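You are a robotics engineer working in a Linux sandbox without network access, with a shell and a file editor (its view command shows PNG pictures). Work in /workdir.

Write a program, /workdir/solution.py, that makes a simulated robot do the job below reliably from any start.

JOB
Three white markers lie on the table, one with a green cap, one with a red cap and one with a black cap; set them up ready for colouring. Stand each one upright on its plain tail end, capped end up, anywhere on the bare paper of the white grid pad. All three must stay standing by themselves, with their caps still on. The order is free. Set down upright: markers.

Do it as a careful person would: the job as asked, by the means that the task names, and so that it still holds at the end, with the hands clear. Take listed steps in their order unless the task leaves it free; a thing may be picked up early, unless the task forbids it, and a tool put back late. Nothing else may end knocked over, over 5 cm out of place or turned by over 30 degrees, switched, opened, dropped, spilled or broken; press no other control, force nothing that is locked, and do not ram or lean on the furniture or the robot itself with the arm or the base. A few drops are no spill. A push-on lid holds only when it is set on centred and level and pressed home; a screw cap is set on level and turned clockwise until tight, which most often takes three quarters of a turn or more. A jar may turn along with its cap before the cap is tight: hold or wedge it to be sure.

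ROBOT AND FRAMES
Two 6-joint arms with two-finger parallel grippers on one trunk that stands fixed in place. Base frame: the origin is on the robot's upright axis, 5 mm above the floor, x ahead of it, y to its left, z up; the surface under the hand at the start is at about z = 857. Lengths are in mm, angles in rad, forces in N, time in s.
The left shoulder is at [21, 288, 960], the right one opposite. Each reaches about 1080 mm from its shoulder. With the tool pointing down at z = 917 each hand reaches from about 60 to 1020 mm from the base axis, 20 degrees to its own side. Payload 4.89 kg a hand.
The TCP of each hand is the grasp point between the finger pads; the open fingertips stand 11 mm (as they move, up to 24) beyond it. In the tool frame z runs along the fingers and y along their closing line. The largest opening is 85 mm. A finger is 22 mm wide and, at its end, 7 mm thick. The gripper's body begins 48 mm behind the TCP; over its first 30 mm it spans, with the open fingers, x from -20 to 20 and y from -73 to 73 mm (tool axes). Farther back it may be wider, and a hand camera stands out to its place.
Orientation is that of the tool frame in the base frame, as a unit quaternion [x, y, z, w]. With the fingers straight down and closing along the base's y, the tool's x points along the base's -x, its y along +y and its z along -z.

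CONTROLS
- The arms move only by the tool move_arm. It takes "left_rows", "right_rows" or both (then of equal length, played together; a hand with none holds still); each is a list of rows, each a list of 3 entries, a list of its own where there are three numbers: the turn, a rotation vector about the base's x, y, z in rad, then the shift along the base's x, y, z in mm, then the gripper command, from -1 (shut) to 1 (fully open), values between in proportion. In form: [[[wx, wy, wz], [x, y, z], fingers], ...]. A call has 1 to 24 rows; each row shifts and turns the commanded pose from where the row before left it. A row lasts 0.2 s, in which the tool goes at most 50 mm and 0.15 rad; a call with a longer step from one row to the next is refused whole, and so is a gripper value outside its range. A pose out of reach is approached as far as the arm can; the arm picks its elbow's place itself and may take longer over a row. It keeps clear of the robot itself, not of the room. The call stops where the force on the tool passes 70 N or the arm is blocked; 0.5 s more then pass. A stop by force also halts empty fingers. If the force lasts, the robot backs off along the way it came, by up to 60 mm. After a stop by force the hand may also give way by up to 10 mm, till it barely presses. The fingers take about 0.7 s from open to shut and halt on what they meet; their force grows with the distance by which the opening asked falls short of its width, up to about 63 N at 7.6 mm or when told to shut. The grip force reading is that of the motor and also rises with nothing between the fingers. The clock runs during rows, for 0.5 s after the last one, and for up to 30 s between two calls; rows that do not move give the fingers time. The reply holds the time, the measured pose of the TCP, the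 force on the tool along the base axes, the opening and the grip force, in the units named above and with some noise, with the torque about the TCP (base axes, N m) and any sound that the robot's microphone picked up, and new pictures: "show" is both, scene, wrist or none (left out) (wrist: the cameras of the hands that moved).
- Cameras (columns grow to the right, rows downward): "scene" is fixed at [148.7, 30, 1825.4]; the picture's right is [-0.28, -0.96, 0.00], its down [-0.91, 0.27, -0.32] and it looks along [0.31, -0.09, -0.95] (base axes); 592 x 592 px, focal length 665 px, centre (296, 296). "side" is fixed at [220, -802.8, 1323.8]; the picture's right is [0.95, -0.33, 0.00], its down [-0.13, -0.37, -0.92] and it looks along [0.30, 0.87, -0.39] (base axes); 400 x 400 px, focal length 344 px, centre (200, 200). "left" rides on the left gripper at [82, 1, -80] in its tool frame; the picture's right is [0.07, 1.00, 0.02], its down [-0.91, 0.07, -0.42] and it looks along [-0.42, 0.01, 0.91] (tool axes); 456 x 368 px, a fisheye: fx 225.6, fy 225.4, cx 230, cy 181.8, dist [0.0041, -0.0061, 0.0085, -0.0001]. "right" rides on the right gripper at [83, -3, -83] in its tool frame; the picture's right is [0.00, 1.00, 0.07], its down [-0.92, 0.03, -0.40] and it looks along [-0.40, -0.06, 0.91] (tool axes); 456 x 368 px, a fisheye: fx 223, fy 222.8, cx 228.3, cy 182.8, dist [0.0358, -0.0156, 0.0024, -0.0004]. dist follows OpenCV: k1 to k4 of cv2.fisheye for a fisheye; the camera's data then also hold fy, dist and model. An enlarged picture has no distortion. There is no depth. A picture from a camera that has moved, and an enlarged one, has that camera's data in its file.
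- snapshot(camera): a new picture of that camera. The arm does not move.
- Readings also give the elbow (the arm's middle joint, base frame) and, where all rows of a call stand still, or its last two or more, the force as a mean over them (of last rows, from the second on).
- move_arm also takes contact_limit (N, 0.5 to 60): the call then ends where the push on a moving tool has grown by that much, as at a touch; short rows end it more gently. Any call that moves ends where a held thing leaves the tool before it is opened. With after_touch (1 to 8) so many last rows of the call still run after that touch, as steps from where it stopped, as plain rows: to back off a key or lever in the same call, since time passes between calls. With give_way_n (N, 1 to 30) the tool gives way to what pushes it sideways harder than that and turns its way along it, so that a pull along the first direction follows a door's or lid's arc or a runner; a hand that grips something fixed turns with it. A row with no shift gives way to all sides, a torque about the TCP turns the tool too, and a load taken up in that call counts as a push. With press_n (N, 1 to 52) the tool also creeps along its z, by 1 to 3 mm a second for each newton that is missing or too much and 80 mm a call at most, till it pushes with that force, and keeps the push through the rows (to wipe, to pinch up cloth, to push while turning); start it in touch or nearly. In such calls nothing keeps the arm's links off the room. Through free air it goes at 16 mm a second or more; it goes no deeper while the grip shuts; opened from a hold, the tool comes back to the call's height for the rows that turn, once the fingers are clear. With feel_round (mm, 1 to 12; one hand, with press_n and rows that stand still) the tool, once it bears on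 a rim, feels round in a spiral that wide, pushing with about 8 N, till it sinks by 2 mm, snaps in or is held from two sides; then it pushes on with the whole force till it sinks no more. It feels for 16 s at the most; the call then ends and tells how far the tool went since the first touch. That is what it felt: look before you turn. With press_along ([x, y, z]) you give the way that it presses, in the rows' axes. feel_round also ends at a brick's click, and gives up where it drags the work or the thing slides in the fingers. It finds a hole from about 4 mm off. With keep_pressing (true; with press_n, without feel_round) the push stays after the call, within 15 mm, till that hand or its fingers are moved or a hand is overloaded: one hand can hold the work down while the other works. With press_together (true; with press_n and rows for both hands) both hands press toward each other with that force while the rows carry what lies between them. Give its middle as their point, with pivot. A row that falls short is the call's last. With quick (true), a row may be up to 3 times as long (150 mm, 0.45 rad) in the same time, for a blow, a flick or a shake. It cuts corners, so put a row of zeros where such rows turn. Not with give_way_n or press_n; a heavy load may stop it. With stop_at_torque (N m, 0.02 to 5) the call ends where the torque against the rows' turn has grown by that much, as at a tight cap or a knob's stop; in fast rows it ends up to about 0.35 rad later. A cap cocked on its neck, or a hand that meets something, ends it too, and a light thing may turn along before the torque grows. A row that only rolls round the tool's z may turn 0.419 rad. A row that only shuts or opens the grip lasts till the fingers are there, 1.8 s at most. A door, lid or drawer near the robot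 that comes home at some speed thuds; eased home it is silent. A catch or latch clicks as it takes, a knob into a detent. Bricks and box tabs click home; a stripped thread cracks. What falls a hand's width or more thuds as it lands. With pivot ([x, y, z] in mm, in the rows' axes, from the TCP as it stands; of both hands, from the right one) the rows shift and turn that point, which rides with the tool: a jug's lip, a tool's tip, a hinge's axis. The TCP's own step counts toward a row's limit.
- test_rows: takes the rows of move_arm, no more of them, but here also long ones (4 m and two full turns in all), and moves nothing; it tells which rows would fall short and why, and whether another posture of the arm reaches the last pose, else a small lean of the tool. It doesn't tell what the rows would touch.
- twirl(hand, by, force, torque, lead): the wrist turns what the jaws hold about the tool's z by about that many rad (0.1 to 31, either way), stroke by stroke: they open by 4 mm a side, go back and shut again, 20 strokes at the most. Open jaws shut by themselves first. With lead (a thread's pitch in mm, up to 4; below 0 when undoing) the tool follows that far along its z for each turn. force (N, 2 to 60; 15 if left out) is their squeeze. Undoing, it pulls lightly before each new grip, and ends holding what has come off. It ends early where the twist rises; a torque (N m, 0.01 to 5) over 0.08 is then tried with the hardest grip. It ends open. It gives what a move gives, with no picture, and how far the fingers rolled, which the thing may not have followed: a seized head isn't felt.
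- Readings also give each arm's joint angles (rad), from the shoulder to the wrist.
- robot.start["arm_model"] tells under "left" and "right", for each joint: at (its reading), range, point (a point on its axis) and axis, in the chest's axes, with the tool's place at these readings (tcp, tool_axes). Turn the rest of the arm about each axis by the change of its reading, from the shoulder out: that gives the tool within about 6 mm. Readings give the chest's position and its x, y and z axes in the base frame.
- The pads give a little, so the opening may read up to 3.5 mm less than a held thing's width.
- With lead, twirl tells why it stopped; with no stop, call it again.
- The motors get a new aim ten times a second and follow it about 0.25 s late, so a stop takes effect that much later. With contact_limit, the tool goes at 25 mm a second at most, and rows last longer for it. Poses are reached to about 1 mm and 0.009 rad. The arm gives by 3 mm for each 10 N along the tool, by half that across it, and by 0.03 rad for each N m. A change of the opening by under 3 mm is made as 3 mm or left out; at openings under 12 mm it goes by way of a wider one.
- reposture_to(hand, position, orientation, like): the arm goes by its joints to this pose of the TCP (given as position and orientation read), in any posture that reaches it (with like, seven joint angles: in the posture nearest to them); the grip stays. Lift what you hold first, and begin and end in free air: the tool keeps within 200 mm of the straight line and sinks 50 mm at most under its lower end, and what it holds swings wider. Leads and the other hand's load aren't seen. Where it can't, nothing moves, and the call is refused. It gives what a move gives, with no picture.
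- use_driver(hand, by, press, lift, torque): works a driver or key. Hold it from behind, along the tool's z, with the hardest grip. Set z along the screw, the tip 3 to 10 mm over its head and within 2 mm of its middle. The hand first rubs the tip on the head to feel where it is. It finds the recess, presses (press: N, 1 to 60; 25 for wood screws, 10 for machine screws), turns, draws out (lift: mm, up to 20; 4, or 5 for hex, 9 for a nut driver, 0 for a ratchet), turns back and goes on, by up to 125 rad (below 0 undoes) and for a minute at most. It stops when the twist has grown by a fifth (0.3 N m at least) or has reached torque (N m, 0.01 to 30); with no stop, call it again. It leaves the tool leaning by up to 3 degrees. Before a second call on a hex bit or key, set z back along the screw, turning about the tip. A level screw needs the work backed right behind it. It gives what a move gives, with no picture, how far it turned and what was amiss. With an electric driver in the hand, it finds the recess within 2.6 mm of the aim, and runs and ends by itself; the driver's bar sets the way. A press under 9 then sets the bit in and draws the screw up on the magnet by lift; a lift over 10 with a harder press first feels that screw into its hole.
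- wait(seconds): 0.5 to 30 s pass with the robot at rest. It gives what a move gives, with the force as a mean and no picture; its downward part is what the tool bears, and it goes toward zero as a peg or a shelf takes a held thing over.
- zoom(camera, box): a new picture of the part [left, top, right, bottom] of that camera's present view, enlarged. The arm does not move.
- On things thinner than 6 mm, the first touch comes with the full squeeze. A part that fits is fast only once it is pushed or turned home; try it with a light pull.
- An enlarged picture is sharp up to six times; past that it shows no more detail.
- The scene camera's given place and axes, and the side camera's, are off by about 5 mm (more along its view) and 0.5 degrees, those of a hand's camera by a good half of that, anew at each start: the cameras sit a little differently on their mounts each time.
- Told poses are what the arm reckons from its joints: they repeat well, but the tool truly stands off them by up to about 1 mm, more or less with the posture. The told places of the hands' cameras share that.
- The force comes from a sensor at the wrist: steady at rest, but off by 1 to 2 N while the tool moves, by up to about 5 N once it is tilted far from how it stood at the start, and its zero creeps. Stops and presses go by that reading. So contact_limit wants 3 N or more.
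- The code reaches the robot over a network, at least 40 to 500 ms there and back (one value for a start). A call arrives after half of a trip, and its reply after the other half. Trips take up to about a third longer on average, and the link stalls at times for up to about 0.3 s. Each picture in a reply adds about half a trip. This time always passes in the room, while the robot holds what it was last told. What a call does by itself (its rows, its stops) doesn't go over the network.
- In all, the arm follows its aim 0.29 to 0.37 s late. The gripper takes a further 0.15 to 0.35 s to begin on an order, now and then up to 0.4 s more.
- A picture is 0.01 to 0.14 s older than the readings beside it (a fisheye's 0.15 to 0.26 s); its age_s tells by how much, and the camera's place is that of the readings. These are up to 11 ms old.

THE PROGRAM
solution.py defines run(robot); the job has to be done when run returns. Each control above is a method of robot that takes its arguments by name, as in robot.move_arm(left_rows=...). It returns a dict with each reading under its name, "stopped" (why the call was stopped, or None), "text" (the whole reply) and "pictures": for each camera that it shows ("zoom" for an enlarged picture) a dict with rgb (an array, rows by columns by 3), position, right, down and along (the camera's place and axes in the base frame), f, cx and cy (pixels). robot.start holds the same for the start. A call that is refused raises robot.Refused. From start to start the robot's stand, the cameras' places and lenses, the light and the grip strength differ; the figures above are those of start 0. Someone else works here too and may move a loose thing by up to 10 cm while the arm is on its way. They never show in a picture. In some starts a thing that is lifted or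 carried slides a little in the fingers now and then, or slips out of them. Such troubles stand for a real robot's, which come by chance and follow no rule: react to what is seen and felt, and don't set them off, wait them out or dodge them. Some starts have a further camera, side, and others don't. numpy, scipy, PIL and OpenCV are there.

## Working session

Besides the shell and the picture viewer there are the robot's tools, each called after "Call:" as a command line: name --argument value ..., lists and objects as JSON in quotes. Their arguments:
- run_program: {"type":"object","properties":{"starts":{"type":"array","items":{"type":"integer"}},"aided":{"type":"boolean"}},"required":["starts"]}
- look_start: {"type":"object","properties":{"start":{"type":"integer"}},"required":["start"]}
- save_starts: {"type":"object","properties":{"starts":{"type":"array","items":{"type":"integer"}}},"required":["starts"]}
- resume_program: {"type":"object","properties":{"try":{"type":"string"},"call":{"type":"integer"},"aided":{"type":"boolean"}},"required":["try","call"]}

Start 0 reads:
time: 0.0
left_position: [544.1, 135.3, 1094.4]
left_orientation: [0.0, 1.0, 0.0, 0.0]
left_ft_force: [0.0, 0.0, 0.0]
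left_torque: [0.0, 0.0, 0.0]
left_opening: 85.3
left_gripper_force: 0.1
left_joint angles: [0.29, 0.131, 0.0, 1.555, 1.686, 1.571, 0.291]
left_elbow: [111.1, 397.1, 1381.0]
right_position: [518.7, -212.9, 1142.5]
right_orientation: [0.001, 1.0, 0.0, 0.0]
right_ft_force: [0.0, 0.0, 0.0]
right_torque: [0.0, 0.0, 0.0]
right_opening: 85.3
right_gripper_force: 0.0
right_joint angles: [0.155, -0.016, 0.0, 1.588, 1.573, 1.571, 0.157]
right_elbow: [52.0, -413.8, 1384.9]
chest position: [-0.0, -0.1, 959.9]
chest axes: [[1.0, -0.0001, 0.0], [0.0001, 1.0, 0.0], [0.0, 0.0, 1.0]]
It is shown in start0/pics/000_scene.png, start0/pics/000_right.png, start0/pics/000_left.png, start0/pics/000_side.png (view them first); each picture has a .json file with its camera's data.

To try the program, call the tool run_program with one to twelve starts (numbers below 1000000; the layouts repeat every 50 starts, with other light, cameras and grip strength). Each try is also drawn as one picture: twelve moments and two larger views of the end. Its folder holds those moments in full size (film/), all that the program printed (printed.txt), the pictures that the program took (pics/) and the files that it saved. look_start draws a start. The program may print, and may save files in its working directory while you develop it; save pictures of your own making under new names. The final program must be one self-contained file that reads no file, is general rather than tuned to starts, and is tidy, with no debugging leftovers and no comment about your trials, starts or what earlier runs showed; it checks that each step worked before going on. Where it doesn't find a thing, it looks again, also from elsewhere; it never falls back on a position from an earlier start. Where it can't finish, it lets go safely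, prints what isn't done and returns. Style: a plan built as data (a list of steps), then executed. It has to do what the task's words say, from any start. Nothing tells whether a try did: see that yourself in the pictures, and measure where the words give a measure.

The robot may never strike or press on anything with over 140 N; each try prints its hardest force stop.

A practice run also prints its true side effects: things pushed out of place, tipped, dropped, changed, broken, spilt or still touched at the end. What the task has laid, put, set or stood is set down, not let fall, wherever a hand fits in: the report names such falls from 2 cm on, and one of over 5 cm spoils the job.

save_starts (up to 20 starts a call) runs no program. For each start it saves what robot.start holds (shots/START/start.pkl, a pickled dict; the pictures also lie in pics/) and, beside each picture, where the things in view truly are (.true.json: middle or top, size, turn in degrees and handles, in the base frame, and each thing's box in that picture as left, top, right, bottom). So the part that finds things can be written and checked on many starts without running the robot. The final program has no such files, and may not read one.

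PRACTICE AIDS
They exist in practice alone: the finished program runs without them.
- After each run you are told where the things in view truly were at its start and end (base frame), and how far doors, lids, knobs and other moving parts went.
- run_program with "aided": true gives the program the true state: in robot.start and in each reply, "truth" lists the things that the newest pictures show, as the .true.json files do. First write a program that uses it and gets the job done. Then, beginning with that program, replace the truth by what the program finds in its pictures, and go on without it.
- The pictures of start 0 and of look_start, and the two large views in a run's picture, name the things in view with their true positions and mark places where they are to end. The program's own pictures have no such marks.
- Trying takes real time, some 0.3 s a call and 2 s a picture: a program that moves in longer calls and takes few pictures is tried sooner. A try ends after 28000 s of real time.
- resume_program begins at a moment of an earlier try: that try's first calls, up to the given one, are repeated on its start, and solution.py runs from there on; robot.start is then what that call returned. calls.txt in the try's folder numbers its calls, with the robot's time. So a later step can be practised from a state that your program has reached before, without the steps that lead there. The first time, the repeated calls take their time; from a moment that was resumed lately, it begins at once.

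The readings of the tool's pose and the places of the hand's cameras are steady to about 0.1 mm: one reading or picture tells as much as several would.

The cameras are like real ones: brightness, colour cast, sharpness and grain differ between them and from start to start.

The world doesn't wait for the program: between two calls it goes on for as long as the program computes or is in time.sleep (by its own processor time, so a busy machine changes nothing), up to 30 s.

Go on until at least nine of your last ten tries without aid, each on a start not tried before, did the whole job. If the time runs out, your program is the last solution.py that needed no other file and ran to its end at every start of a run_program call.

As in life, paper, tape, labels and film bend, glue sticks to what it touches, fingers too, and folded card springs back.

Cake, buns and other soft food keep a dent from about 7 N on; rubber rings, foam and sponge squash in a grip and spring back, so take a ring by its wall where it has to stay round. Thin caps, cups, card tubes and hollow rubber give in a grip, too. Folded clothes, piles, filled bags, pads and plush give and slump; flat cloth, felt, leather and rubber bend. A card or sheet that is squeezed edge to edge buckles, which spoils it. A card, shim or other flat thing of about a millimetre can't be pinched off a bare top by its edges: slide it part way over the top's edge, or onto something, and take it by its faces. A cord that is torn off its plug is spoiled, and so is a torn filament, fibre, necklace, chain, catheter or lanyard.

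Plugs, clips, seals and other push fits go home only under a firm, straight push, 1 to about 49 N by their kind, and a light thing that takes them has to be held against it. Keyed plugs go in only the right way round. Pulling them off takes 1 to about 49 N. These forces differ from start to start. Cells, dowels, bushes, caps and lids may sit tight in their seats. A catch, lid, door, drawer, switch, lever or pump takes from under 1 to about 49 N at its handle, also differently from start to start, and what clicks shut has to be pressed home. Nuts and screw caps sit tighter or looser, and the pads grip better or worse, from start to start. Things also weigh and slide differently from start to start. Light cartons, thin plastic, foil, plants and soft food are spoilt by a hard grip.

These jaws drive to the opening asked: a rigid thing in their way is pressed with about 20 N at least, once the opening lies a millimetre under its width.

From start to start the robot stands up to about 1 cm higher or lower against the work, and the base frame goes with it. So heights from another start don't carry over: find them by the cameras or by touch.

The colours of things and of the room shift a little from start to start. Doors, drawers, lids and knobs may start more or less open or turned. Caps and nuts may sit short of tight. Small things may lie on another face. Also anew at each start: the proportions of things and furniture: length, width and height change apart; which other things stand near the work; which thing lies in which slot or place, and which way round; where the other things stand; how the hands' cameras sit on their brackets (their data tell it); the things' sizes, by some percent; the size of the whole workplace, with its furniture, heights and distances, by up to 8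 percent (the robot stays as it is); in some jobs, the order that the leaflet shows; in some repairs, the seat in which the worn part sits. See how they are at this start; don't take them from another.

```bash
cd /workdir && ls -laR . | head -50 && for f in start0/pics/*.json; do echo $f; cat $f; echo; done; nproc; free -g; python3 -c "import cv2, scipy, numpy; print(cv2.__version__, scipy.__version__, numpy.__version__)"; pip list 2>/dev/null
```

```text
.:
total 16
drwxr-xr-x  4 agent agent 4096 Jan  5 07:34 .
drwxr-xr-x 22 root  root  4096 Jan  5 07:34 ..
drwxr-xr-x  2 agent agent 4096 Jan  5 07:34 pics
drwxr-xr-x  3 agent agent 4096 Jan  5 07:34 start0

./pics:
total 8
drwxr-xr-x 2 agent agent 4096 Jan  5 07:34 .
drwxr-xr-x 4 agent agent 4096 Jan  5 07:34 ..

./start0:
total 12
drwxr-xr-x 3 agent agent 4096 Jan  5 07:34 .
drwxr-xr-x 4 agent agent 4096 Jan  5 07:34 ..
drwxr-xr-x 2 agent agent 4096 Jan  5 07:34 pics

./start0/pics:
total 1388
drwxr-xr-x 2 agent agent   4096 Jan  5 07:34 .
drwxr-xr-x 3 agent agent   4096 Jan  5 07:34 ..
-rw-r--r-- 1 agent agent    273 Jan  1  1970 000_left.json
-rw-r--r-- 1 agent agent 271512 Jan  1  1970 000_left.png
-rw-r--r-- 1 agent agent    276 Jan  1  1970 000_right.json
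-rw-r--r-- 1 agent agent 268576 Jan  1  1970 000_right.png
-rw-r--r-- 1 agent agent    195 Jan  1  1970 000_scene.json
-rw-r--r-- 1 agent agent 581477 Jan  1  1970 000_scene.png
-rw-r--r-- 1 agent agent    194 Jan  1  1970 000_side.json
-rw-r--r-- 1 agent agent 268786 Jan  1  1970 000_side.png
start0/pics/000_left.json
{"position": [461.6, 136.3, 1175.1], "right": [-0.0686, 0.9975, -0.0181], "down": [0.9072, 0.0699, 0.4148], "along": [0.4149, 0.0121, -0.9097], "f": 225.6, "cx": 230.0, "cy": 181.8, "fy": 225.4, "dist": [0.0041, -0.0061, 0.0085, -0.0001], "model": "fisheye", "age_s": 0.17}
start0/pics/000_right.json
{"position": [436.7, -215.7, 1225.7], "right": [-0.0028, 0.9976, -0.0684], "down": [0.9162, 0.0299, 0.3996], "along": [0.4008, -0.0615, -0.9142], "f": 223.0, "cx": 228.3, "cy": 182.8, "fy": 222.8, "dist": [0.0358, -0.0156, 0.0024, -0.0004], "model": "fisheye", "age_s": 0.229}
start0/pics/000_scene.json
{"position": [148.7, 30.0, 1825.4], "right": [-0.2816, -0.9595, 0.0], "down": [-0.9097, 0.267, -0.3179], "along": [0.3051, -0.0895, -0.9481], "f": 665.0, "cx": 296.0, "cy": 296.0, "age_s": 0.024}
start0/pics/000_side.json
{"position": [220.0, -802.8, 1323.8], "right": [0.9457, -0.325, 0.0], "down": [-0.1272, -0.37, -0.9203], "along": [0.2991, 0.8703, -0.3913], "f": 343.9, "cx": 200.0, "cy": 200.0, "age_s": 0.041}
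2
               total        used        free      shared  buff/cache   available
Mem:               3           0           3           0           0           3
Swap:              0           0           0
4.12.0 1.16.1 2.3.5
```

View /workdir/start0/pics/000_scene.png

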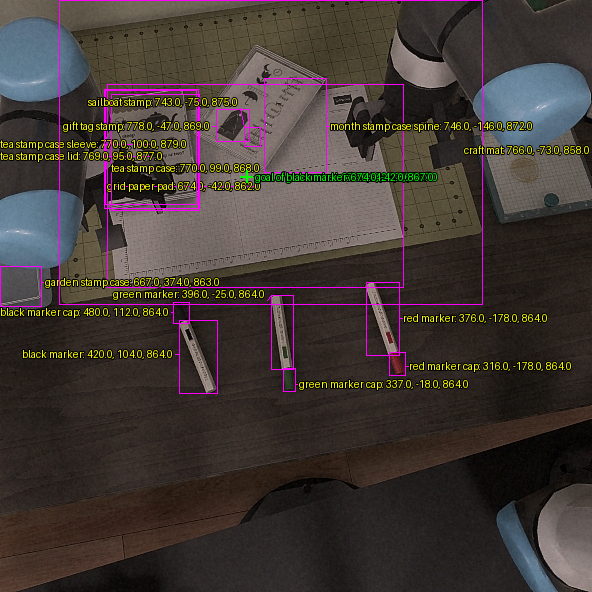

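View /workdir/start0/pics/000_right.png

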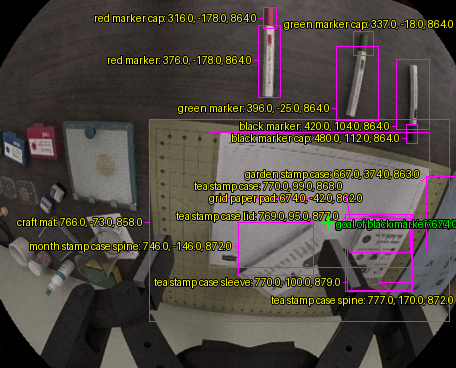

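View /workdir/start0/pics/000_left.png

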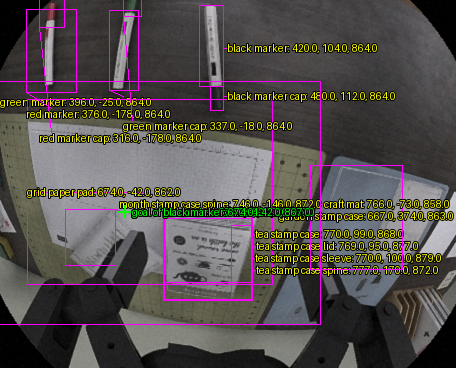

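View /workdir/start0/pics/000_side.png

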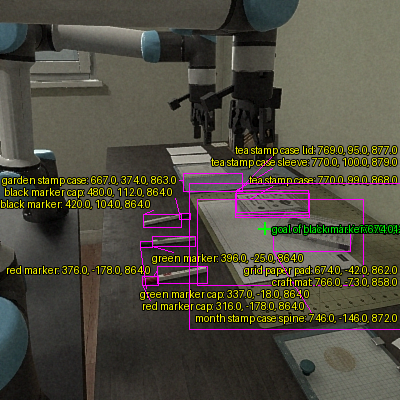

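Call:
save_starts --starts '[0,1,2,3,4,5,6,7,8,9,10,11,12,13,14,15,16,17,18,19]'

```text
shots/0: start.pkl, pics/000_scene.true.json, pics/000_right.true.json, pics/000_left.true.json, pics/000_side.true.json
shots/1: start.pkl, pics/000_scene.true.json, pics/000_right.true.json, pics/000_left.true.json, pics/000_side.true.json
shots/2: start.pkl, pics/000_scene.true.json, pics/000_right.true.json, pics/000_left.true.json, pics/000_side.true.json
shots/3: start.pkl, pics/000_scene.true.json, pics/000_right.true.json, pics/000_left.true.json, pics/000_side.true.json
shots/4: start.pkl, pics/000_scene.true.json, pics/000_right.true.json, pics/000_left.true.json, pics/000_side.true.json
shots/5: start.pkl, pics/000_scene.true.json, pics/000_right.true.json, pics/000_left.true.json, pics/000_side.true.json
shots/6: start.pkl, pics/000_scene.true.json, pics/000_right.true.json, pics/000_left.true.json, pics/000_side.true.json
shots/7: start.pkl, pics/000_scene.true.json, pics/000_right.true.json, pics/000_left.true.json, pics/000_side.true.json
shots/8: start.pkl, pics/000_scene.true.json, pics/000_right.true.json, pics/000_left.true.json, pics/000_side.true.json
shots/9: start.pkl, pics/000_scene.true.json, pics/000_right.true.json, pics/000_left.true.json, pics/000_side.true.json
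shots/10: start.pkl, pics/000_scene.true.json, pics/000_right.true.json, pics/000_left.true.json, pics/000_side.true.json
shots/11: start.pkl, pics/000_scene.true.json, pics/000_right.true.json, pics/000_left.true.json, pics/000_side.true.json
shots/12: start.pkl, pics/000_scene.true.json, pics/000_right.true.json, pics/000_left.true.json, pics/000_side.true.json
shots/13: start.pkl, pics/000_scene.true.json, pics/000_right.true.json, pics/000_left.true.json, pics/000_side.true.json
shots/14: start.pkl, pics/000_scene.true.json, pics/000_right.true.json, pics/000_left.true.json, pics/000_side.true.json
shots/15: start.pkl, pics/000_scene.true.json, pics/000_right.true.json, pics/000_left.true.json, pics/000_side.true.json
shots/16: start.pkl, pics/000_scene.true.json, pics/000_right.true.json, pics/000_left.true.json, pics/000_side.true.json
shots/17: start.pkl, pics/000_scene.true.json, pics/000_right.true.json, pics/000_left.true.json, pics/000_side.true.json
shots/18: start.pkl, pics/000_scene.true.json, pics/000_right.true.json, pics/000_left.true.json, pics/000_side.true.json
shots/19: start.pkl, pics/000_scene.true.json, pics/000_right.true.json, pics/000_left.true.json, pics/000_side.true.json
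```

```bash
cd /workdir && ls shots/0 shots/0/pics && cat shots/0/pics/000_scene.true.json && python3 -c "
import pickle
s=pickle.load(open('shots/0/start.pkl','rb'))
for k,v in s.items():
    if k=='pictures':
        for c,p in v.items(): print(c,{a:(b.shape if hasattr(b,'shape') and b.ndim>1 else b) for a,b in p.items()})
    else: print(k,repr(v))
"
```

```text
shots/0:
pics
start.pkl

shots/0/pics:
000_left.json
000_left.png
000_left.true.json
000_right.json
000_right.png
000_right.true.json
000_scene.json
000_scene.png
000_scene.true.json
000_side.json
000_side.png
000_side.true.json
{"time_s": 0.0, "things": [{"name": "green marker", "centre": [396.0, -25.0, 864.0], "size": [15.0, 16.0, 139.0], "yaw": -94.0, "tilt": 90, "foot_top_z": [857.0, 872.0], "box": [271, 295, 293, 369]}, {"name": "grid paper pad", "centre": [674.0, -42.0, 862.0], "size": [453.0, 292.0, 5.0], "yaw": -96.0, "tilt": 0, "foot_top_z": [859.0, 864.0], "box": [107, 84, 403, 287]}, {"name": "red marker", "centre": [376.0, -178.0, 864.0], "size": [15.0, 16.0, 139.0], "yaw": -87.0, "tilt": 90, "foot_top_z": [857.0, 872.0], "box": [366, 282, 399, 355]}, {"name": "black marker", "centre": [420.0, 104.0, 864.0], "size": [15.0, 16.0, 139.0], "yaw": 101.0, "tilt": 90, "foot_top_z": [857.0, 872.0], "box": [179, 320, 217, 393]}, {"name": "black marker cap", "centre": [480.0, 112.0, 864.0], "size": [14.0, 14.0, 31.0], "yaw": 103.0, "tilt": 90, "foot_top_z": [857.0, 871.0], "box": [173, 302, 189, 323]}, {"name": "tea stamp case sleeve", "centre": [770.0, 100.0, 879.0], "handles": [[867.0, 91.0, 879.0]], "moves": "turns", "axis": [-0.1, -1.0, 0.0], "pivot": [673.0, 110.0, 879.0], "now": -0.0, "shut_open": [0.0, 5.0], "box": [105, 90, 196, 204]}, {"name": "tea stamp case lid", "centre": [769.0, 95.0, 877.0],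 "handles": [[763.0, 31.0, 877.0]], "moves": "turns", "axis": [-1.0, 0.1, 0.0], "pivot": [777.0, 171.0, 880.0], "now": -0.0, "shut_open": [0.0, 90.0], "box": [104, 89, 198, 208]}, {"name": "tea stamp case", "centre": [770.0, 99.0, 868.0], "size": [139.0, 199.0, 8.0], "yaw": -96.0, "tilt": 0, "foot_top_z": [864.0, 872.0], "box": [111, 94, 199, 210]}, {"name": "tea stamp case spine", "centre": [777.0, 170.0, 872.0], "moves": "turns", "axis": [-1.0, 0.1, 0.0], "pivot": [777.0, 171.0, 864.0], "now": -0.0, "shut_open": [0.0, 90.0]}, {"name": "green marker cap", "centre": [337.0, -18.0, 864.0], "size": [14.0, 14.0, 31.0], "yaw": -92.0, "tilt": 90, "foot_top_z": [857.0, 871.0], "box": [283, 368, 295, 391]}, {"name": "red marker cap", "centre": [316.0, -178.0, 864.0], "size": [14.0, 14.0, 31.0], "yaw": -85.0, "tilt": 90, "foot_top_z": [857.0, 871.0], "box": [389, 352, 405, 375]}, {"name": "garden stamp case", "centre": [667.0, 374.0, 863.0], "size": [139.0, 199.0, 8.0], "yaw": -94.0, "tilt": 0, "foot_top_z": [859.0, 867.0], "box": [0, 266, 41, 306]}, {"name": "month stamp case spine", "centre": [746.0, -146.0, 872.0], "moves": "turns", "axis": [-0.69, 0.73, 0.0], "pivot": [745.0, -147.0, 880.0], "now": -0.0, "shut_open": [0.0, 90.0], "box": [264, 78, 326, 172]}, {"name": "sailboat stamp", "centre": [743.0, -75.0, 875.0], "size": [32.0, 36.0, 3.0], "yaw": 43.0, "tilt": 180, "foot_top_z": [873.0, 876.0], "box": [244, 127, 260, 146]}, {"name": "gift tag stamp", "centre": [778.0, -47.0, 869.0], "size": [35.0, 60.0, 3.0], "yaw": -137.0, "tilt": 0, "foot_top_z": [867.0, 870.0], "box": [216, 109, 249, 141]}, {"name": "craft mat", "centre": [766.0, -73.0, 858.0], "size": [667.0, 509.0, 2.0], "yaw": -96.0, "tilt": 0, "foot_top_z": [857.0, 859.0], "box": [59, 0, 482, 304]}]}stopped None
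text 'time: 0.0\nleft_position: [544.1, 135.3, 1094.4]\nleft_orientation: [0.0, 1.0, 0.0, 0.0]\nleft_ft_force: [0.0, 0.0, 0.0]\nleft_torque: [0.0, 0.0, 0.0]\nleft_opening: 85.3\nleft_gripper_force: 0.1\nleft_joint angles: [0.29, 0.131, 0.0, 1.555, 1.686, 1.571, 0.291]\nleft_elbow: [111.1, 397.1, 1381.0]\nright_position: [518.7, -212.9, 1142.5]\nright_orientation: [0.001, 1.0, 0.0, 0.0]\nright_ft_force: [0.0, 0.0, 0.0]\nright_torque: [0.0, 0.0, 0.0]\nright_opening: 85.3\nright_gripper_force: 0.0\nright_joint angles: [0.155, -0.016, 0.0, 1.588, 1.573, 1.571, 0.157]\nright_elbow: [52.0, -413.8, 1384.9]\nchest position: [-0.0, -0.1, 959.9]\nchest axes: [[1.0, -0.0001, 0.0], [0.0001, 1.0, 0.0], [0.0, 0.0, 1.0]]'
time 0.0
left_position [544.1, 135.3, 1094.4]
left_orientation [0.0, 1.0, 0.0, 0.0]
left_ft_force [0.0, 0.0, 0.0]
left_torque [0.0, 0.0, 0.0]
left_opening 85.3
left_gripper_force 0.1
left_joint angles [0.29, 0.131, 0.0, 1.555, 1.686, 1.571, 0.291]
left_elbow [111.1, 397.1, 1381.0]
right_position [518.7, -212.9, 1142.5]
right_orientation [0.001, 1.0, 0.0, 0.0]
right_ft_force [0.0, 0.0, 0.0]
right_torque [0.0, 0.0, 0.0]
right_opening 85.3
right_gripper_force 0.0
right_joint angles [0.155, -0.016, 0.0, 1.588, 1.573, 1.571, 0.157]
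right_elbow [52.0, -413.8, 1384.9]
chest position [-0.0, -0.1, 959.9]
chest axes [[1.0, -0.0001, 0.0], [0.0001, 1.0, 0.0], [0.0, 0.0, 1.0]]
scene {'position': array([ 148.7,   30. , 1825.4]), 'right': array([-0.2816, -0.9595,  0.    ]), 'down': array([-0.9097,  0.267 , -0.3179]), 'along': array([ 0.3051, -0.0895, -0.9481]), 'f': 665.0, 'cx': 296.0, 'cy': 296.0, 'age_s': 0.024, 'rgb': (592, 592, 3)}
right {'position': array([ 436.7, -215.7, 1225.7]), 'right': array([-0.0028,  0.9976, -0.0684]), 'down': array([0.9162, 0.0299, 0.3996]), 'along': array([ 0.4008, -0.0615, -0.9142]), 'f': 223.0, 'cx': 228.3, 'cy': 182.8, 'fy': 222.8, 'dist': array([ 0.0358, -0.0156,  0.0024, -0.0004]), 'model': 'fisheye', 'age_s': 0.229, 'rgb': (368, 456, 3)}
left {'position': array([ 461.6,  136.3, 1175.1]), 'right': array([-0.0686,  0.9975, -0.0181]), 'down': array([0.9072, 0.0699, 0.4148]), 'along': array([ 0.4149,  0.0121, -0.9097]), 'f': 225.6, 'cx': 230.0, 'cy': 181.8, 'fy': 225.4, 'dist': array([ 0.0041, -0.0061,  0.0085, -0.0001]), 'model': 'fisheye', 'age_s': 0.17, 'rgb': (368, 456, 3)}
side {'position': array([ 220. , -802.8, 1323.8]), 'right': array([ 0.9457, -0.325 ,  0.    ]), 'down': array([-0.1272, -0.37  , -0.9203]), 'along': array([ 0.2991,  0.8703, -0.3913]), 'f': 343.9, 'cx': 200.0, 'cy': 200.0, 'age_s': 0.041, 'rgb': (400, 400, 3)}
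arm_model {'left': {'at': [0.29025, 0.13142, 0.0, 1.55456, 1.68669, 1.57062, 0.29077], 'range': [[-2.96706, 2.96706], [-1.65806, 1.95477], [0.0, 0.0], [0.03491, 2.86234], [-1.15192, 4.76475], [-2.96706, 2.96706], [-3.05433, 3.05433]], 'point': [[60.0, 420.0, 0.0], [20.5, 287.8, 0.0], [20.5, 287.8, 0.0], [111.3, 397.4, 421.3], [484.5, 285.9, 376.3], [448.1, 164.2, 376.3], [544.0, 135.6, 276.4]], 'axis': [[0.0, 0.0, -1.0], [0.2861, 0.9582, 0.0], [0.0, 0.0, 0.0], [0.2861, 0.9582, 0.0], [-0.2861, -0.9582, 0.0], [0.9582, -0.2861, 0.0007], [-0.0006, 0.0004, 1.0]], 'slides': [False, False, False, False, False, False, False], 'tcp': [544.1, 135.5, 134.3], 'tool_axes': [[-1.0, -0.0006, -0.0006], [-0.0006, 1.0, -0.0004], [0.0006, -0.0004, -1.0]]}, 'right': {'at': [0.15516, -0.01641, 0.0, 1.58825, 1.57219, 1.57097, 0.15638], 'range': [[-2.96706, 2.96706], [-1.65806, 1.95477], [0.0, 0.0], [0.03491, 2.86234], [-1.15192, 4.76475], [-2.96706, 2.96706], [-3.05433, 3.05433]], 'point': [[60.0, -420.0, 0.0], [38.7, -283.7, 0.0], [38.7, -283.7, 0.0], [52.1, -414.2, 424.9], [439.3, -353.6, 424.5], [419.7, -228.1, 424.5], [518.6, -212.7, 324.6]], 'axis': [[0.0, 0.0, 1.0], [-0.1545, 0.988, 0.0], [0.0, 0.0, 0.0], [-0.1545, 0.988, 0.0], [0.1545, -0.988, 0.0], [-0.988, -0.1545, -0.0003], [0.0003, -0.0002, -1.0]], 'slides': [False, False, False, False, False, False, False], 'tcp': [518.6, -212.7, 182.5], 'tool_axes': [[-1.0, 0.0012, -0.0003], [0.0012, 1.0, -0.0002], [0.0003, -0.0002, -1.0]]}}
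```

```bash
cd /workdir && mkdir -p dev && cat > dev/mont.py <<'E'
import pickle,sys,numpy as np,cv2
from PIL import Image
cam=sys.argv[1]; ids=[int(a) for a in sys.argv[3:]]; cols=int(sys.argv[2])
ims=[]
for i in ids:
    s=pickle.load(open(f'shots/{i}/start.pkl','rb'))
    if cam not in s['pictures']: continue
    im=np.ascontiguousarray(s['pictures'][cam]['rgb']).copy()
    cv2.putText(im,str(i),(5,20),0,0.7,(255,255,0),2)
    ims.append(im)
H=max(i.shape[0] for i in ims);W=max(i.shape[1] for i in ims)
rows=(len(ims)+cols-1)//cols
M=np.zeros((rows*H,cols*W,3),np.uint8)
for k,im in enumerate(ims):
    M[k//cols*H:k//cols*H+im.shape[0],k%cols*W:k%cols*W+im.shape[1]]=im
Image.fromarray(M).save('dev/m.png')
E
python3 dev/mont.py scene 3 0 1 2 3 4 5
```

```text
(no output)
```

View /workdir/dev/m.png

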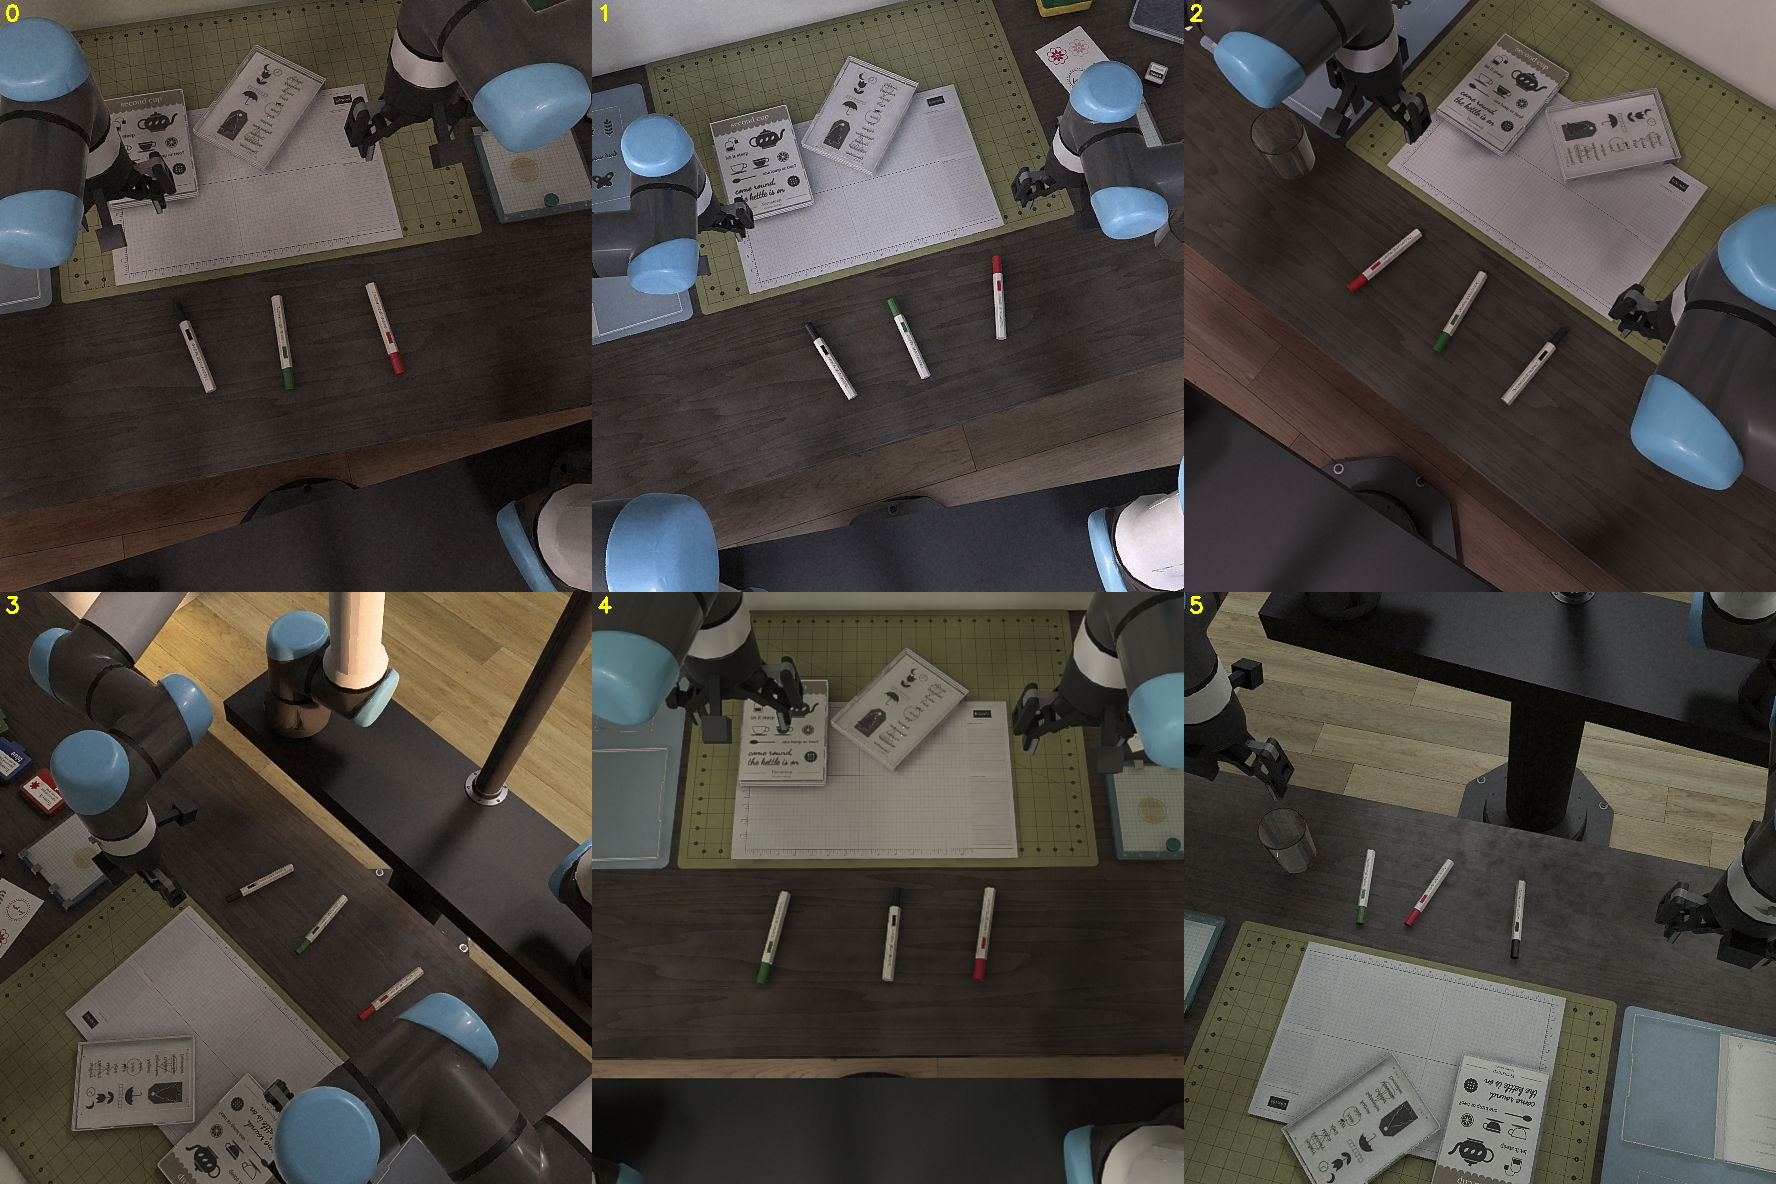

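```bash
cd /workdir && python3 dev/mont.py scene 3 6 7 8 9 10 11 && cp dev/m.png dev/m1.png && python3 dev/mont.py scene 4 12 13 14 15 16 17 18 19 && cat > dev/truth.py <<'E'
import json,glob,pickle
def truth(i):
    T={}
    for f in sorted(glob.glob(f'/workdir/shots/{i}/pics/*.true.json')):
        for t in json.load(open(f))['things']: T[t['name']]=t
    return T
def start(i): return pickle.load(open(f'/workdir/shots/{i}/start.pkl','rb'))
E
cd dev && python3 -c "
from truth import *
import collections
c=collections.Counter()
for i in range(20):
    T=truth(i); s=start(i)
    print('---',i,s['left_position'],s['right_position'],s['left_orientation'],s['right_orientation'],list(s['pictures']),s['chest position'],s['pictures']['scene']['position'])
    for n,t in T.items():
        c[n]+=1
        if 'marker' in n or 'paper pad' in n or (t['centre'][0]<520): print('  ',n,t['centre'],t.get('size'),t.get('yaw'),t.get('foot_top_z'))
print(c)
"
```

```text
--- 0 [544.1, 135.3, 1094.4] [518.7, -212.9, 1142.5] [0.0, 1.0, 0.0, 0.0] [0.001, 1.0, 0.0, 0.0] ['scene', 'right', 'left', 'side'] [-0.0, -0.1, 959.9] [ 148.7   30.  1825.4]
   green marker [396.0, -25.0, 864.0] [15.0, 16.0, 139.0] -94.0 [857.0, 872.0]
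   grid paper pad [674.0, -42.0, 862.0] [453.0, 292.0, 5.0] -96.0 [859.0, 864.0]
   red marker [376.0, -178.0, 864.0] [15.0, 16.0, 139.0] -87.0 [857.0, 872.0]
   black marker [420.0, 104.0, 864.0] [15.0, 16.0, 139.0] 101.0 [857.0, 872.0]
   black marker cap [480.0, 112.0, 864.0] [14.0, 14.0, 31.0] 103.0 [857.0, 871.0]
   green marker cap [337.0, -18.0, 864.0] [14.0, 14.0, 31.0] -92.0 [857.0, 871.0]
   red marker cap [316.0, -178.0, 864.0] [14.0, 14.0, 31.0] -85.0 [857.0, 871.0]
--- 1 [590.8, 234.1, 971.9] [559.3, -281.4, 986.5] [0.0, 1.0, 0.0, 0.0] [0.0, 1.0, 0.0, 0.0] ['scene', 'right', 'left', 'side'] [-0.0, 0.2, 960.0] [ 105.4   57.8 2073.7]
   green marker [442.0, -44.0, 763.0] [15.0, 16.0, 140.0] 106.0 [756.0, 770.0]
   grid paper pad [739.0, -4.0, 760.0] [457.0, 295.0, 4.0] -84.0 [758.0, 762.0]
   red marker [485.0, -207.0, 763.0] [15.0, 16.0, 140.0] 84.0 [756.0, 770.0]
   black marker [427.0, 90.0, 763.0] [15.0, 16.0, 140.0] 115.0 [756.0, 770.0]
   red marker cap [545.0, -217.0, 763.0] [14.0, 14.0, 32.0] 87.0 [756.0, 770.0]
   black marker cap [484.0, 113.0, 763.0] [14.0, 14.0, 32.0] 118.0 [756.0, 770.0]
--- 2 [611.2, 203.5, 978.3] [494.5, -264.6, 1059.9] [0.0, 1.0, -0.001, 0.001] [0.0, 1.0, 0.0, 0.001] ['scene', 'right', 'left', 'side'] [-0.1, -0.1, 960.0] [ 250.9 -166.8 1735. ]
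   green marker [480.0, -1.0, 786.0] [15.0, 16.0, 140.0] -85.0 [779.0, 794.0]
   grid paper pad [756.0, 3.0, 783.0] [457.0, 295.0, 4.0] -95.0 [781.0, 785.0]
   red marker [488.0, 148.0, 786.0] [15.0, 16.0, 140.0] -102.0 [779.0, 794.0]
   black marker [461.0, -143.0, 786.0] [15.0, 16.0, 140.0] 85.0 [779.0, 794.0]
   red marker cap [430.0, 164.0, 786.0] [14.0, 14.0, 32.0] -99.0 [779.0, 793.0]
   black marker cap [521.0, -152.0, 786.0] [14.0, 14.0, 32.0] 88.0 [779.0, 793.0]
   green marker cap [419.0, -2.0, 786.0] [14.0, 14.0, 32.0] -82.0 [779.0, 793.0]
--- 3 [637.7, 222.8, 1071.8] [567.0, -190.3, 1036.0] [-0.001, 1.0, 0.0, 0.0] [-0.001, 1.0, 0.0, 0.0] ['scene', 'right', 'left', 'side'] [-0.0, 0.0, 960.1] [ 636.1  202.8 1790.4]
   green marker [367.0, -24.0, 789.0] [15.0, 16.0, 138.0] 100.0 [782.0, 796.0]
   grid paper pad [668.0, 3.0, 786.0] [453.0, 292.0, 4.0] -89.0 [784.0, 788.0]
   red marker [368.0, 157.0, 789.0] [15.0, 16.0, 138.0] 87.0 [782.0, 796.0]
   black marker [395.0, -166.0, 789.0] [15.0, 16.0, 138.0] 79.0 [782.0, 796.0]
   black marker cap [453.0, -181.0, 789.0] [14.0, 14.0, 31.0] 82.0 [782.0, 796.0]
   green marker cap [427.0, -17.0, 789.0] [14.0, 14.0, 31.0] 103.0 [782.0, 796.0]
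   red marker cap [428.0, 150.0, 789.0] [14.0, 14.0, 31.0] 90.0 [782.0, 796.0]
--- 4 [544.3, 132.4, 1027.5] [506.0, -241.3, 1035.7] [0.0, 1.0, 0.0, -0.001] [0.0, 1.0, 0.0, 0.0] ['scene', 'right', 'left', 'side'] [-0.0, 0.0, 959.9] [  82.6  -33.5 1714.6]
   green marker [357.0, 124.0, 780.0] [13.0, 15.0, 127.0] -98.0 [773.0, 787.0]
   grid paper pad [608.0, -14.0, 778.0] [417.0, 269.0, 4.0] -90.0 [776.0, 780.0]
   red marker [363.0, -170.0, 780.0] [13.0, 15.0, 127.0] -97.0 [773.0, 787.0]
   black marker [357.0, -41.0, 780.0] [13.0, 15.0, 127.0] 87.0 [773.0, 787.0]
   black marker cap [412.0, -47.0, 780.0] [13.0, 13.0, 29.0] 92.0 [774.0, 787.0]
   red marker cap [309.0, -160.0, 780.0] [13.0, 13.0, 29.0] -92.0 [774.0, 787.0]
--- 5 [662.4, 335.7, 1036.9] [635.3, -249.5, 1043.4] [0.001, 1.0, 0.001, 0.001] [0.0, 1.0, 0.0, 0.001] ['scene', 'right', 'left', 'side'] [-0.1, -0.1, 960.0] [ 974.4  169.8 1713.4]
   green marker [613.0, -147.0, 763.0] [13.0, 14.0, 123.0] 108.0 [756.0, 769.0]
   grid paper pad [838.0, 19.0, 760.0] [401.0, 259.0, 4.0] -84.0 [758.0, 762.0]
   red marker [590.0, -45.0, 763.0] [13.0, 14.0, 123.0] 81.0 [756.0, 769.0]
   black marker [589.0, 100.0, 763.0] [13.0, 14.0, 123.0] 106.0 [756.0, 769.0]
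   green marker cap [664.0, -134.0, 763.0] [12.0, 12.0, 28.0] 111.0 [757.0, 769.0]
   red marker cap [642.0, -56.0, 763.0] [12.0, 12.0, 28.0] 85.0 [757.0, 769.0]
   black marker cap [641.0, 112.0, 763.0] [12.0, 12.0, 28.0] 109.0 [757.0, 769.0]
--- 6 [534.1, 364.4, 918.1] [673.6, -143.8, 971.9] [0.003, 1.0, 0.001, 0.001] [0.0, 1.0, 0.0, 0.0] ['scene', 'right', 'left', 'side'] [0.1, 0.1, 960.0] [ 267.5   34.5 1704.8]
   green marker [383.0, 22.0, 705.0] [13.0, 15.0, 128.0] -87.0 [699.0, 712.0]
   grid paper pad [638.0, 86.0, 702.0] [418.0, 270.0, 4.0] -85.0 [701.0, 704.0]
   red marker [382.0, 182.0, 705.0] [13.0, 15.0, 128.0] 75.0 [699.0, 712.0]
   black marker [390.0, -83.0, 705.0] [13.0, 15.0, 128.0] -67.0 [699.0, 712.0]
   red marker cap [435.0, 165.0, 705.0] [13.0, 13.0, 29.0] 78.0 [699.0, 712.0]
--- 7 [544.8, 279.4, 1140.7] [575.6, -252.7, 1101.8] [0.0, 1.0, 0.0, 0.0] [0.0, 1.0, 0.0, -0.001] ['scene', 'right', 'left', 'side'] [0.1, 0.1, 960.0] [  91.3  -67.1 2167.9]
   green marker [481.0, 150.0, 878.0] [15.0, 16.0, 141.0] 103.0 [870.0, 885.0]
   grid paper pad [778.0, 33.0, 875.0] [462.0, 298.0, 5.0] -84.0 [873.0, 877.0]
   red marker [516.0, -180.0, 878.0] [15.0, 16.0, 141.0] 89.0 [870.0, 885.0]
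   black marker [493.0, -37.0, 878.0] [15.0, 16.0, 141.0] 77.0 [870.0, 885.0]
   red marker cap [577.0, -184.0, 878.0] [14.0, 14.0, 32.0] 92.0 [870.0, 885.0]
   green marker cap [541.0, 160.0, 878.0] [14.0, 14.0, 32.0] 106.0 [870.0, 885.0]
   black marker cap [552.0, -54.0, 878.0] [14.0, 14.0, 32.0] 80.0 [870.0, 885.0]
--- 8 [692.5, 305.8, 952.9] [624.5, -207.3, 1037.4] [0.001, 1.0, 0.0, 0.0] [0.0, 1.0, 0.0, 0.0] ['scene', 'right', 'left', 'side'] [0.1, 0.0, 960.2] [ 234.3 -103.3 1745. ]
   green marker [379.0, 4.0, 755.0] [13.0, 15.0, 126.0] -102.0 [749.0, 762.0]
   grid paper pad [631.0, 29.0, 753.0] [412.0, 266.0, 4.0] -86.0 [751.0, 755.0]
   red marker [380.0, -172.0, 755.0] [13.0, 15.0, 126.0] -101.0 [749.0, 762.0]
   black marker [351.0, 144.0, 755.0] [13.0, 15.0, 126.0] 76.0 [749.0, 762.0]
--- 9 [636.5, 289.6, 966.5] [651.6, -314.9, 992.1] [0.0, 1.0, 0.001, 0.0] [0.0, 1.0, 0.0, -0.001] ['scene', 'right', 'left', 'side'] [0.0, -0.2, 959.9] [ 373.9   17.2 1711.4]
   green marker [359.0, 9.0, 712.0] [14.0, 15.0, 129.0] -83.0 [705.0, 719.0]
   grid paper pad [620.0, 13.0, 709.0] [421.0, 272.0, 4.0] -90.0 [707.0, 711.0]
   red marker [364.0, -167.0, 712.0] [14.0, 15.0, 129.0] -103.0 [705.0, 719.0]
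   black marker [359.0, 149.0, 712.0] [14.0, 15.0, 129.0] 72.0 [705.0, 719.0]
--- 10 [678.7, 333.7, 980.1] [568.0, -199.3, 956.9] [0.0, 1.0, 0.0, 0.0] [0.0, 1.0, 0.0, 0.0] ['scene', 'right', 'left', 'side'] [0.1, 0.3, 959.7] [ 184.6   -4.1 1683.4]
   green marker [374.0, -4.0, 696.0] [13.0, 14.0, 124.0] 95.0 [690.0, 703.0]
   grid paper pad [619.0, 37.0, 693.0] [405.0, 261.0, 4.0] -88.0 [691.0, 695.0]
   red marker [374.0, -155.0, 696.0] [13.0, 14.0, 124.0] 109.0 [690.0, 703.0]
   black marker [355.0, 136.0, 696.0] [13.0, 14.0, 124.0] 99.0 [690.0, 703.0]
   red marker cap [426.0, -141.0, 696.0] [13.0, 13.0, 28.0] 114.0 [690.0, 702.0]
--- 11 [532.8, 173.4, 1111.0] [531.7, -178.8, 1087.0] [0.001, 1.0, 0.001, -0.002] [0.002, 1.0, 0.001, 0.001] ['scene', 'right', 'left', 'side'] [0.1, 0.2, 959.9] [ 311.8   27.4 1819.3]
   green marker [493.0, -142.0, 820.0] [15.0, 16.0, 138.0] 90.0 [813.0, 827.0]
   grid paper pad [757.0, 40.0, 817.0] [453.0, 292.0, 4.0] -86.0 [815.0, 819.0]
   red marker [474.0, 139.0, 820.0] [15.0, 16.0, 138.0] 94.0 [813.0, 827.0]
   black marker [479.0, -20.0, 820.0] [15.0, 16.0, 138.0] 85.0 [813.0, 827.0]
   green marker cap [553.0, -145.0, 820.0] [14.0, 14.0, 31.0] 94.0 [813.0, 827.0]
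   red marker cap [534.0, 140.0, 820.0] [14.0, 14.0, 31.0] 98.0 [813.0, 827.0]
   black marker cap [539.0, -29.0, 820.0] [14.0, 14.0, 31.0] 88.0 [813.0, 827.0]
--- 12 [603.2, 288.9, 955.9] [728.5, -299.0, 966.4] [0.0, 1.0, 0.0, 0.0] [0.0, 1.0, 0.0, 0.0] ['scene', 'right', 'left', 'side'] [0.0, -0.1, 959.9] [ 209.4  -15.4 1692.7]
   green marker [375.0, -124.0, 692.0] [13.0, 15.0, 125.0] 72.0 [685.0, 699.0]
   grid paper pad [640.0, 47.0, 689.0] [409.0, 264.0, 4.0] -90.0 [687.0, 691.0]
   red marker [386.0, 45.0, 692.0] [13.0, 15.0, 125.0] 82.0 [685.0, 699.0]
   black marker [357.0, 168.0, 692.0] [13.0, 15.0, 125.0] 71.0 [685.0, 699.0]
--- 13 [516.9, 216.2, 1107.4] [508.1, -236.3, 1093.6] [0.001, 1.0, 0.001, -0.001] [0.0, 1.0, 0.0, 0.0] ['scene', 'right', 'left', 'side'] [-0.1, -0.2, 960.0] [ 198.7   21.4 1887.5]
   green marker [391.0, -177.0, 887.0] [15.0, 16.0, 141.0] 71.0 [879.0, 894.0]
   grid paper pad [664.0, -14.0, 884.0] [462.0, 298.0, 5.0] -91.0 [882.0, 886.0]
   red marker [384.0, 112.0, 887.0] [15.0, 16.0, 141.0] 82.0 [879.0, 894.0]
   black marker [375.0, -19.0, 887.0] [15.0, 16.0, 141.0] 94.0 [879.0, 894.0]
   green marker cap [448.0, -200.0, 887.0] [14.0, 14.0, 32.0] 74.0 [880.0, 894.0]
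   red marker cap [444.0, 100.0, 887.0] [14.0, 14.0, 32.0] 85.0 [880.0, 894.0]
   black marker cap [436.0, -18.0, 887.0] [14.0, 14.0, 32.0] 97.0 [880.0, 894.0]
--- 14 [660.7, 361.7, 879.2] [535.1, -166.8, 891.1] [0.0, 1.0, 0.0, 0.0] [0.0, 1.0, 0.0, 0.0] ['scene', 'right', 'left', 'side'] [0.0, 0.0, 960.1] [ 137.3   25.1 1648.1]
   green marker [382.0, 18.0, 661.0] [13.0, 14.0, 122.0] 105.0 [655.0, 668.0]
   grid paper pad [629.0, 51.0, 658.0] [399.0, 257.0, 3.0] -84.0 [656.0, 660.0]
   red marker [374.0, -133.0, 661.0] [13.0, 14.0, 122.0] 95.0 [655.0, 668.0]
   black marker [360.0, 111.0, 661.0] [13.0, 14.0, 122.0] 101.0 [655.0, 668.0]
   red marker cap [427.0, -131.0, 661.0] [12.0, 12.0, 28.0] 98.0 [655.0, 667.0]
--- 15 [568.7, 333.6, 960.6] [691.4, -177.0, 957.7] [0.0, 1.0, 0.0, 0.0] [0.0, 1.0, 0.0, 0.0] ['scene', 'right', 'left', 'side'] [-0.1, -0.0, 960.0] [ 175.4   62.5 1746.1]
   green marker [378.0, -94.0, 768.0] [13.0, 15.0, 127.0] 81.0 [762.0, 775.0]
   grid paper pad [646.0, 85.0, 766.0] [417.0, 269.0, 4.0] -84.0 [764.0, 768.0]
   red marker [382.0, 199.0, 768.0] [13.0, 15.0, 127.0] -98.0 [762.0, 775.0]
   black marker [393.0, 45.0, 768.0] [13.0, 15.0, 127.0] -102.0 [762.0, 775.0]
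--- 16 [707.1, 370.6, 1018.9] [639.7, -275.7, 1003.4] [0.0, 1.0, 0.0, 0.0] [0.0, 1.0, 0.0, 0.0] ['scene', 'right', 'left', 'side'] [-0.1, 0.1, 960.0] [ 458.7  -64.1 1682.8]
   green marker [679.0, 68.0, 741.0] [13.0, 14.0, 123.0] 91.0 [735.0, 748.0]
   grid paper pad [936.0, 44.0, 738.0] [404.0, 260.0, 4.0] -94.0 [737.0, 740.0]
   red marker [666.0, -126.0, 741.0] [13.0, 14.0, 123.0] 80.0 [735.0, 748.0]
   black marker [692.0, 160.0, 741.0] [13.0, 14.0, 123.0] 91.0 [735.0, 748.0]
   red marker cap [718.0, -137.0, 741.0] [13.0, 13.0, 28.0] 83.0 [735.0, 747.0]
   black marker cap [745.0, 158.0, 741.0] [13.0, 13.0, 28.0] 94.0 [735.0, 747.0]
   green marker cap [733.0, 66.0, 741.0] [13.0, 13.0, 28.0] 94.0 [735.0, 747.0]
--- 17 [631.6, 252.4, 1050.6] [555.9, -220.2, 1066.1] [0.0, 1.0, 0.0, 0.0] [0.0, 1.0, 0.0, -0.001] ['scene', 'right', 'left', 'side'] [-0.1, 0.2, 960.0] [ 876.6  126.5 1818. ]
   green marker [497.0, 160.0, 849.0] [15.0, 16.0, 140.0] 75.0 [842.0, 857.0]
   grid paper pad [760.0, 4.0, 846.0] [458.0, 295.0, 4.0] -96.0 [844.0, 849.0]
   red marker [460.0, -161.0, 849.0] [15.0, 16.0, 140.0] -101.0 [842.0, 857.0]
   black marker [483.0, -9.0, 849.0] [15.0, 16.0, 140.0] -82.0 [842.0, 857.0]
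   green marker cap [555.0, 141.0, 849.0] [14.0, 14.0, 32.0] 79.0 [842.0, 856.0]
   red marker cap [401.0, -146.0, 849.0] [14.0, 14.0, 32.0] -98.0 [842.0, 856.0]
   black marker cap [423.0, -15.0, 849.0] [14.0, 14.0, 32.0] -78.0 [842.0, 856.0]
--- 18 [681.3, 210.2, 979.1] [623.6, -262.3, 972.2] [0.001, 1.0, 0.001, 0.001] [0.0, 1.0, 0.0, 0.0] ['scene', 'right', 'left', 'side'] [-0.1, -0.2, 960.0] [ 336.8  -18.5 1745.5]
   green marker [491.0, -39.0, 760.0] [14.0, 16.0, 136.0] 91.0 [752.0, 767.0]
   grid paper pad [766.0, 35.0, 756.0] [444.0, 286.0, 4.0] -85.0 [754.0, 758.0]
   red marker [487.0, 115.0, 760.0] [14.0, 16.0, 136.0] 102.0 [752.0, 767.0]
   black marker [496.0, -142.0, 760.0] [14.0, 16.0, 136.0] 80.0 [752.0, 767.0]
   black marker cap [553.0, -155.0, 759.0] [14.0, 14.0, 31.0] 84.0 [753.0, 766.0]
   red marker cap [545.0, 124.0, 759.0] [14.0, 14.0, 31.0] 105.0 [753.0, 766.0]
   green marker cap [550.0, -41.0, 759.0] [14.0, 14.0, 31.0] 94.0 [753.0, 766.0]
--- 19 [536.6, 161.5, 1041.7] [514.3, -318.1, 1030.5] [0.0, 1.0, 0.0, 0.0] [0.0, 1.0, 0.0, 0.0] ['scene', 'right', 'left', 'side'] [0.0, 0.2, 960.1] [ 547.9 -111.9 1798.4]
   green marker [380.0, -251.0, 764.0] [15.0, 16.0, 141.0] 65.0 [757.0, 772.0]
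   grid paper pad [690.0, -77.0, 761.0] [462.0, 298.0, 4.0] -95.0 [759.0, 763.0]
   red marker [417.0, 74.0, 764.0] [15.0, 16.0, 141.0] 81.0 [757.0, 772.0]
   black marker [396.0, -57.0, 764.0] [15.0, 16.0, 141.0] 103.0 [757.0, 772.0]
   green marker cap [434.0, -279.0, 764.0] [14.0, 14.0, 32.0] 68.0 [757.0, 771.0]
   red marker cap [476.0, 61.0, 764.0] [14.0, 14.0, 32.0] 83.0 [757.0, 771.0]
   black marker cap [456.0, -46.0, 764.0] [14.0, 14.0, 32.0] 106.0 [757.0, 771.0]
Counter({'green marker': 20, 'grid paper pad': 20, 'red marker': 20, 'black marker': 20, 'tea stamp case sleeve': 18, 'tea stamp case lid': 18, 'tea stamp case spine': 18, 'garden stamp case': 18, 'tea stamp case': 16, 'red marker cap': 16, 'round greeting stamp': 16, 'stamp positioner lid': 15, 'stamp positioner': 14, 'black marker cap': 13, 'green marker cap': 11, 'month stamp case spine': 9, 'garden stamp case spine': 8, 'desk mat': 6, 'tumbler': 5, 'moth stamp': 5, 'sailboat stamp': 4, 'garden stamp case sleeve': 3, 'garden stamp case lid': 3, 'best-wishes stamp': 3, 'daisy stamp sheet': 3, 'test print card': 3, 'gift tag stamp': 2, 'craft mat': 2, 'daisy stamp': 2, 'apple stamp': 1, 'fern stamp': 1, 'black ink cube lid': 1, 'sponge': 1, 'black ink cube': 1, 'sprig stamp': 1, 'season stamp sheet': 1, 'red ink pad lid': 1, 'red ink pad': 1})
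```

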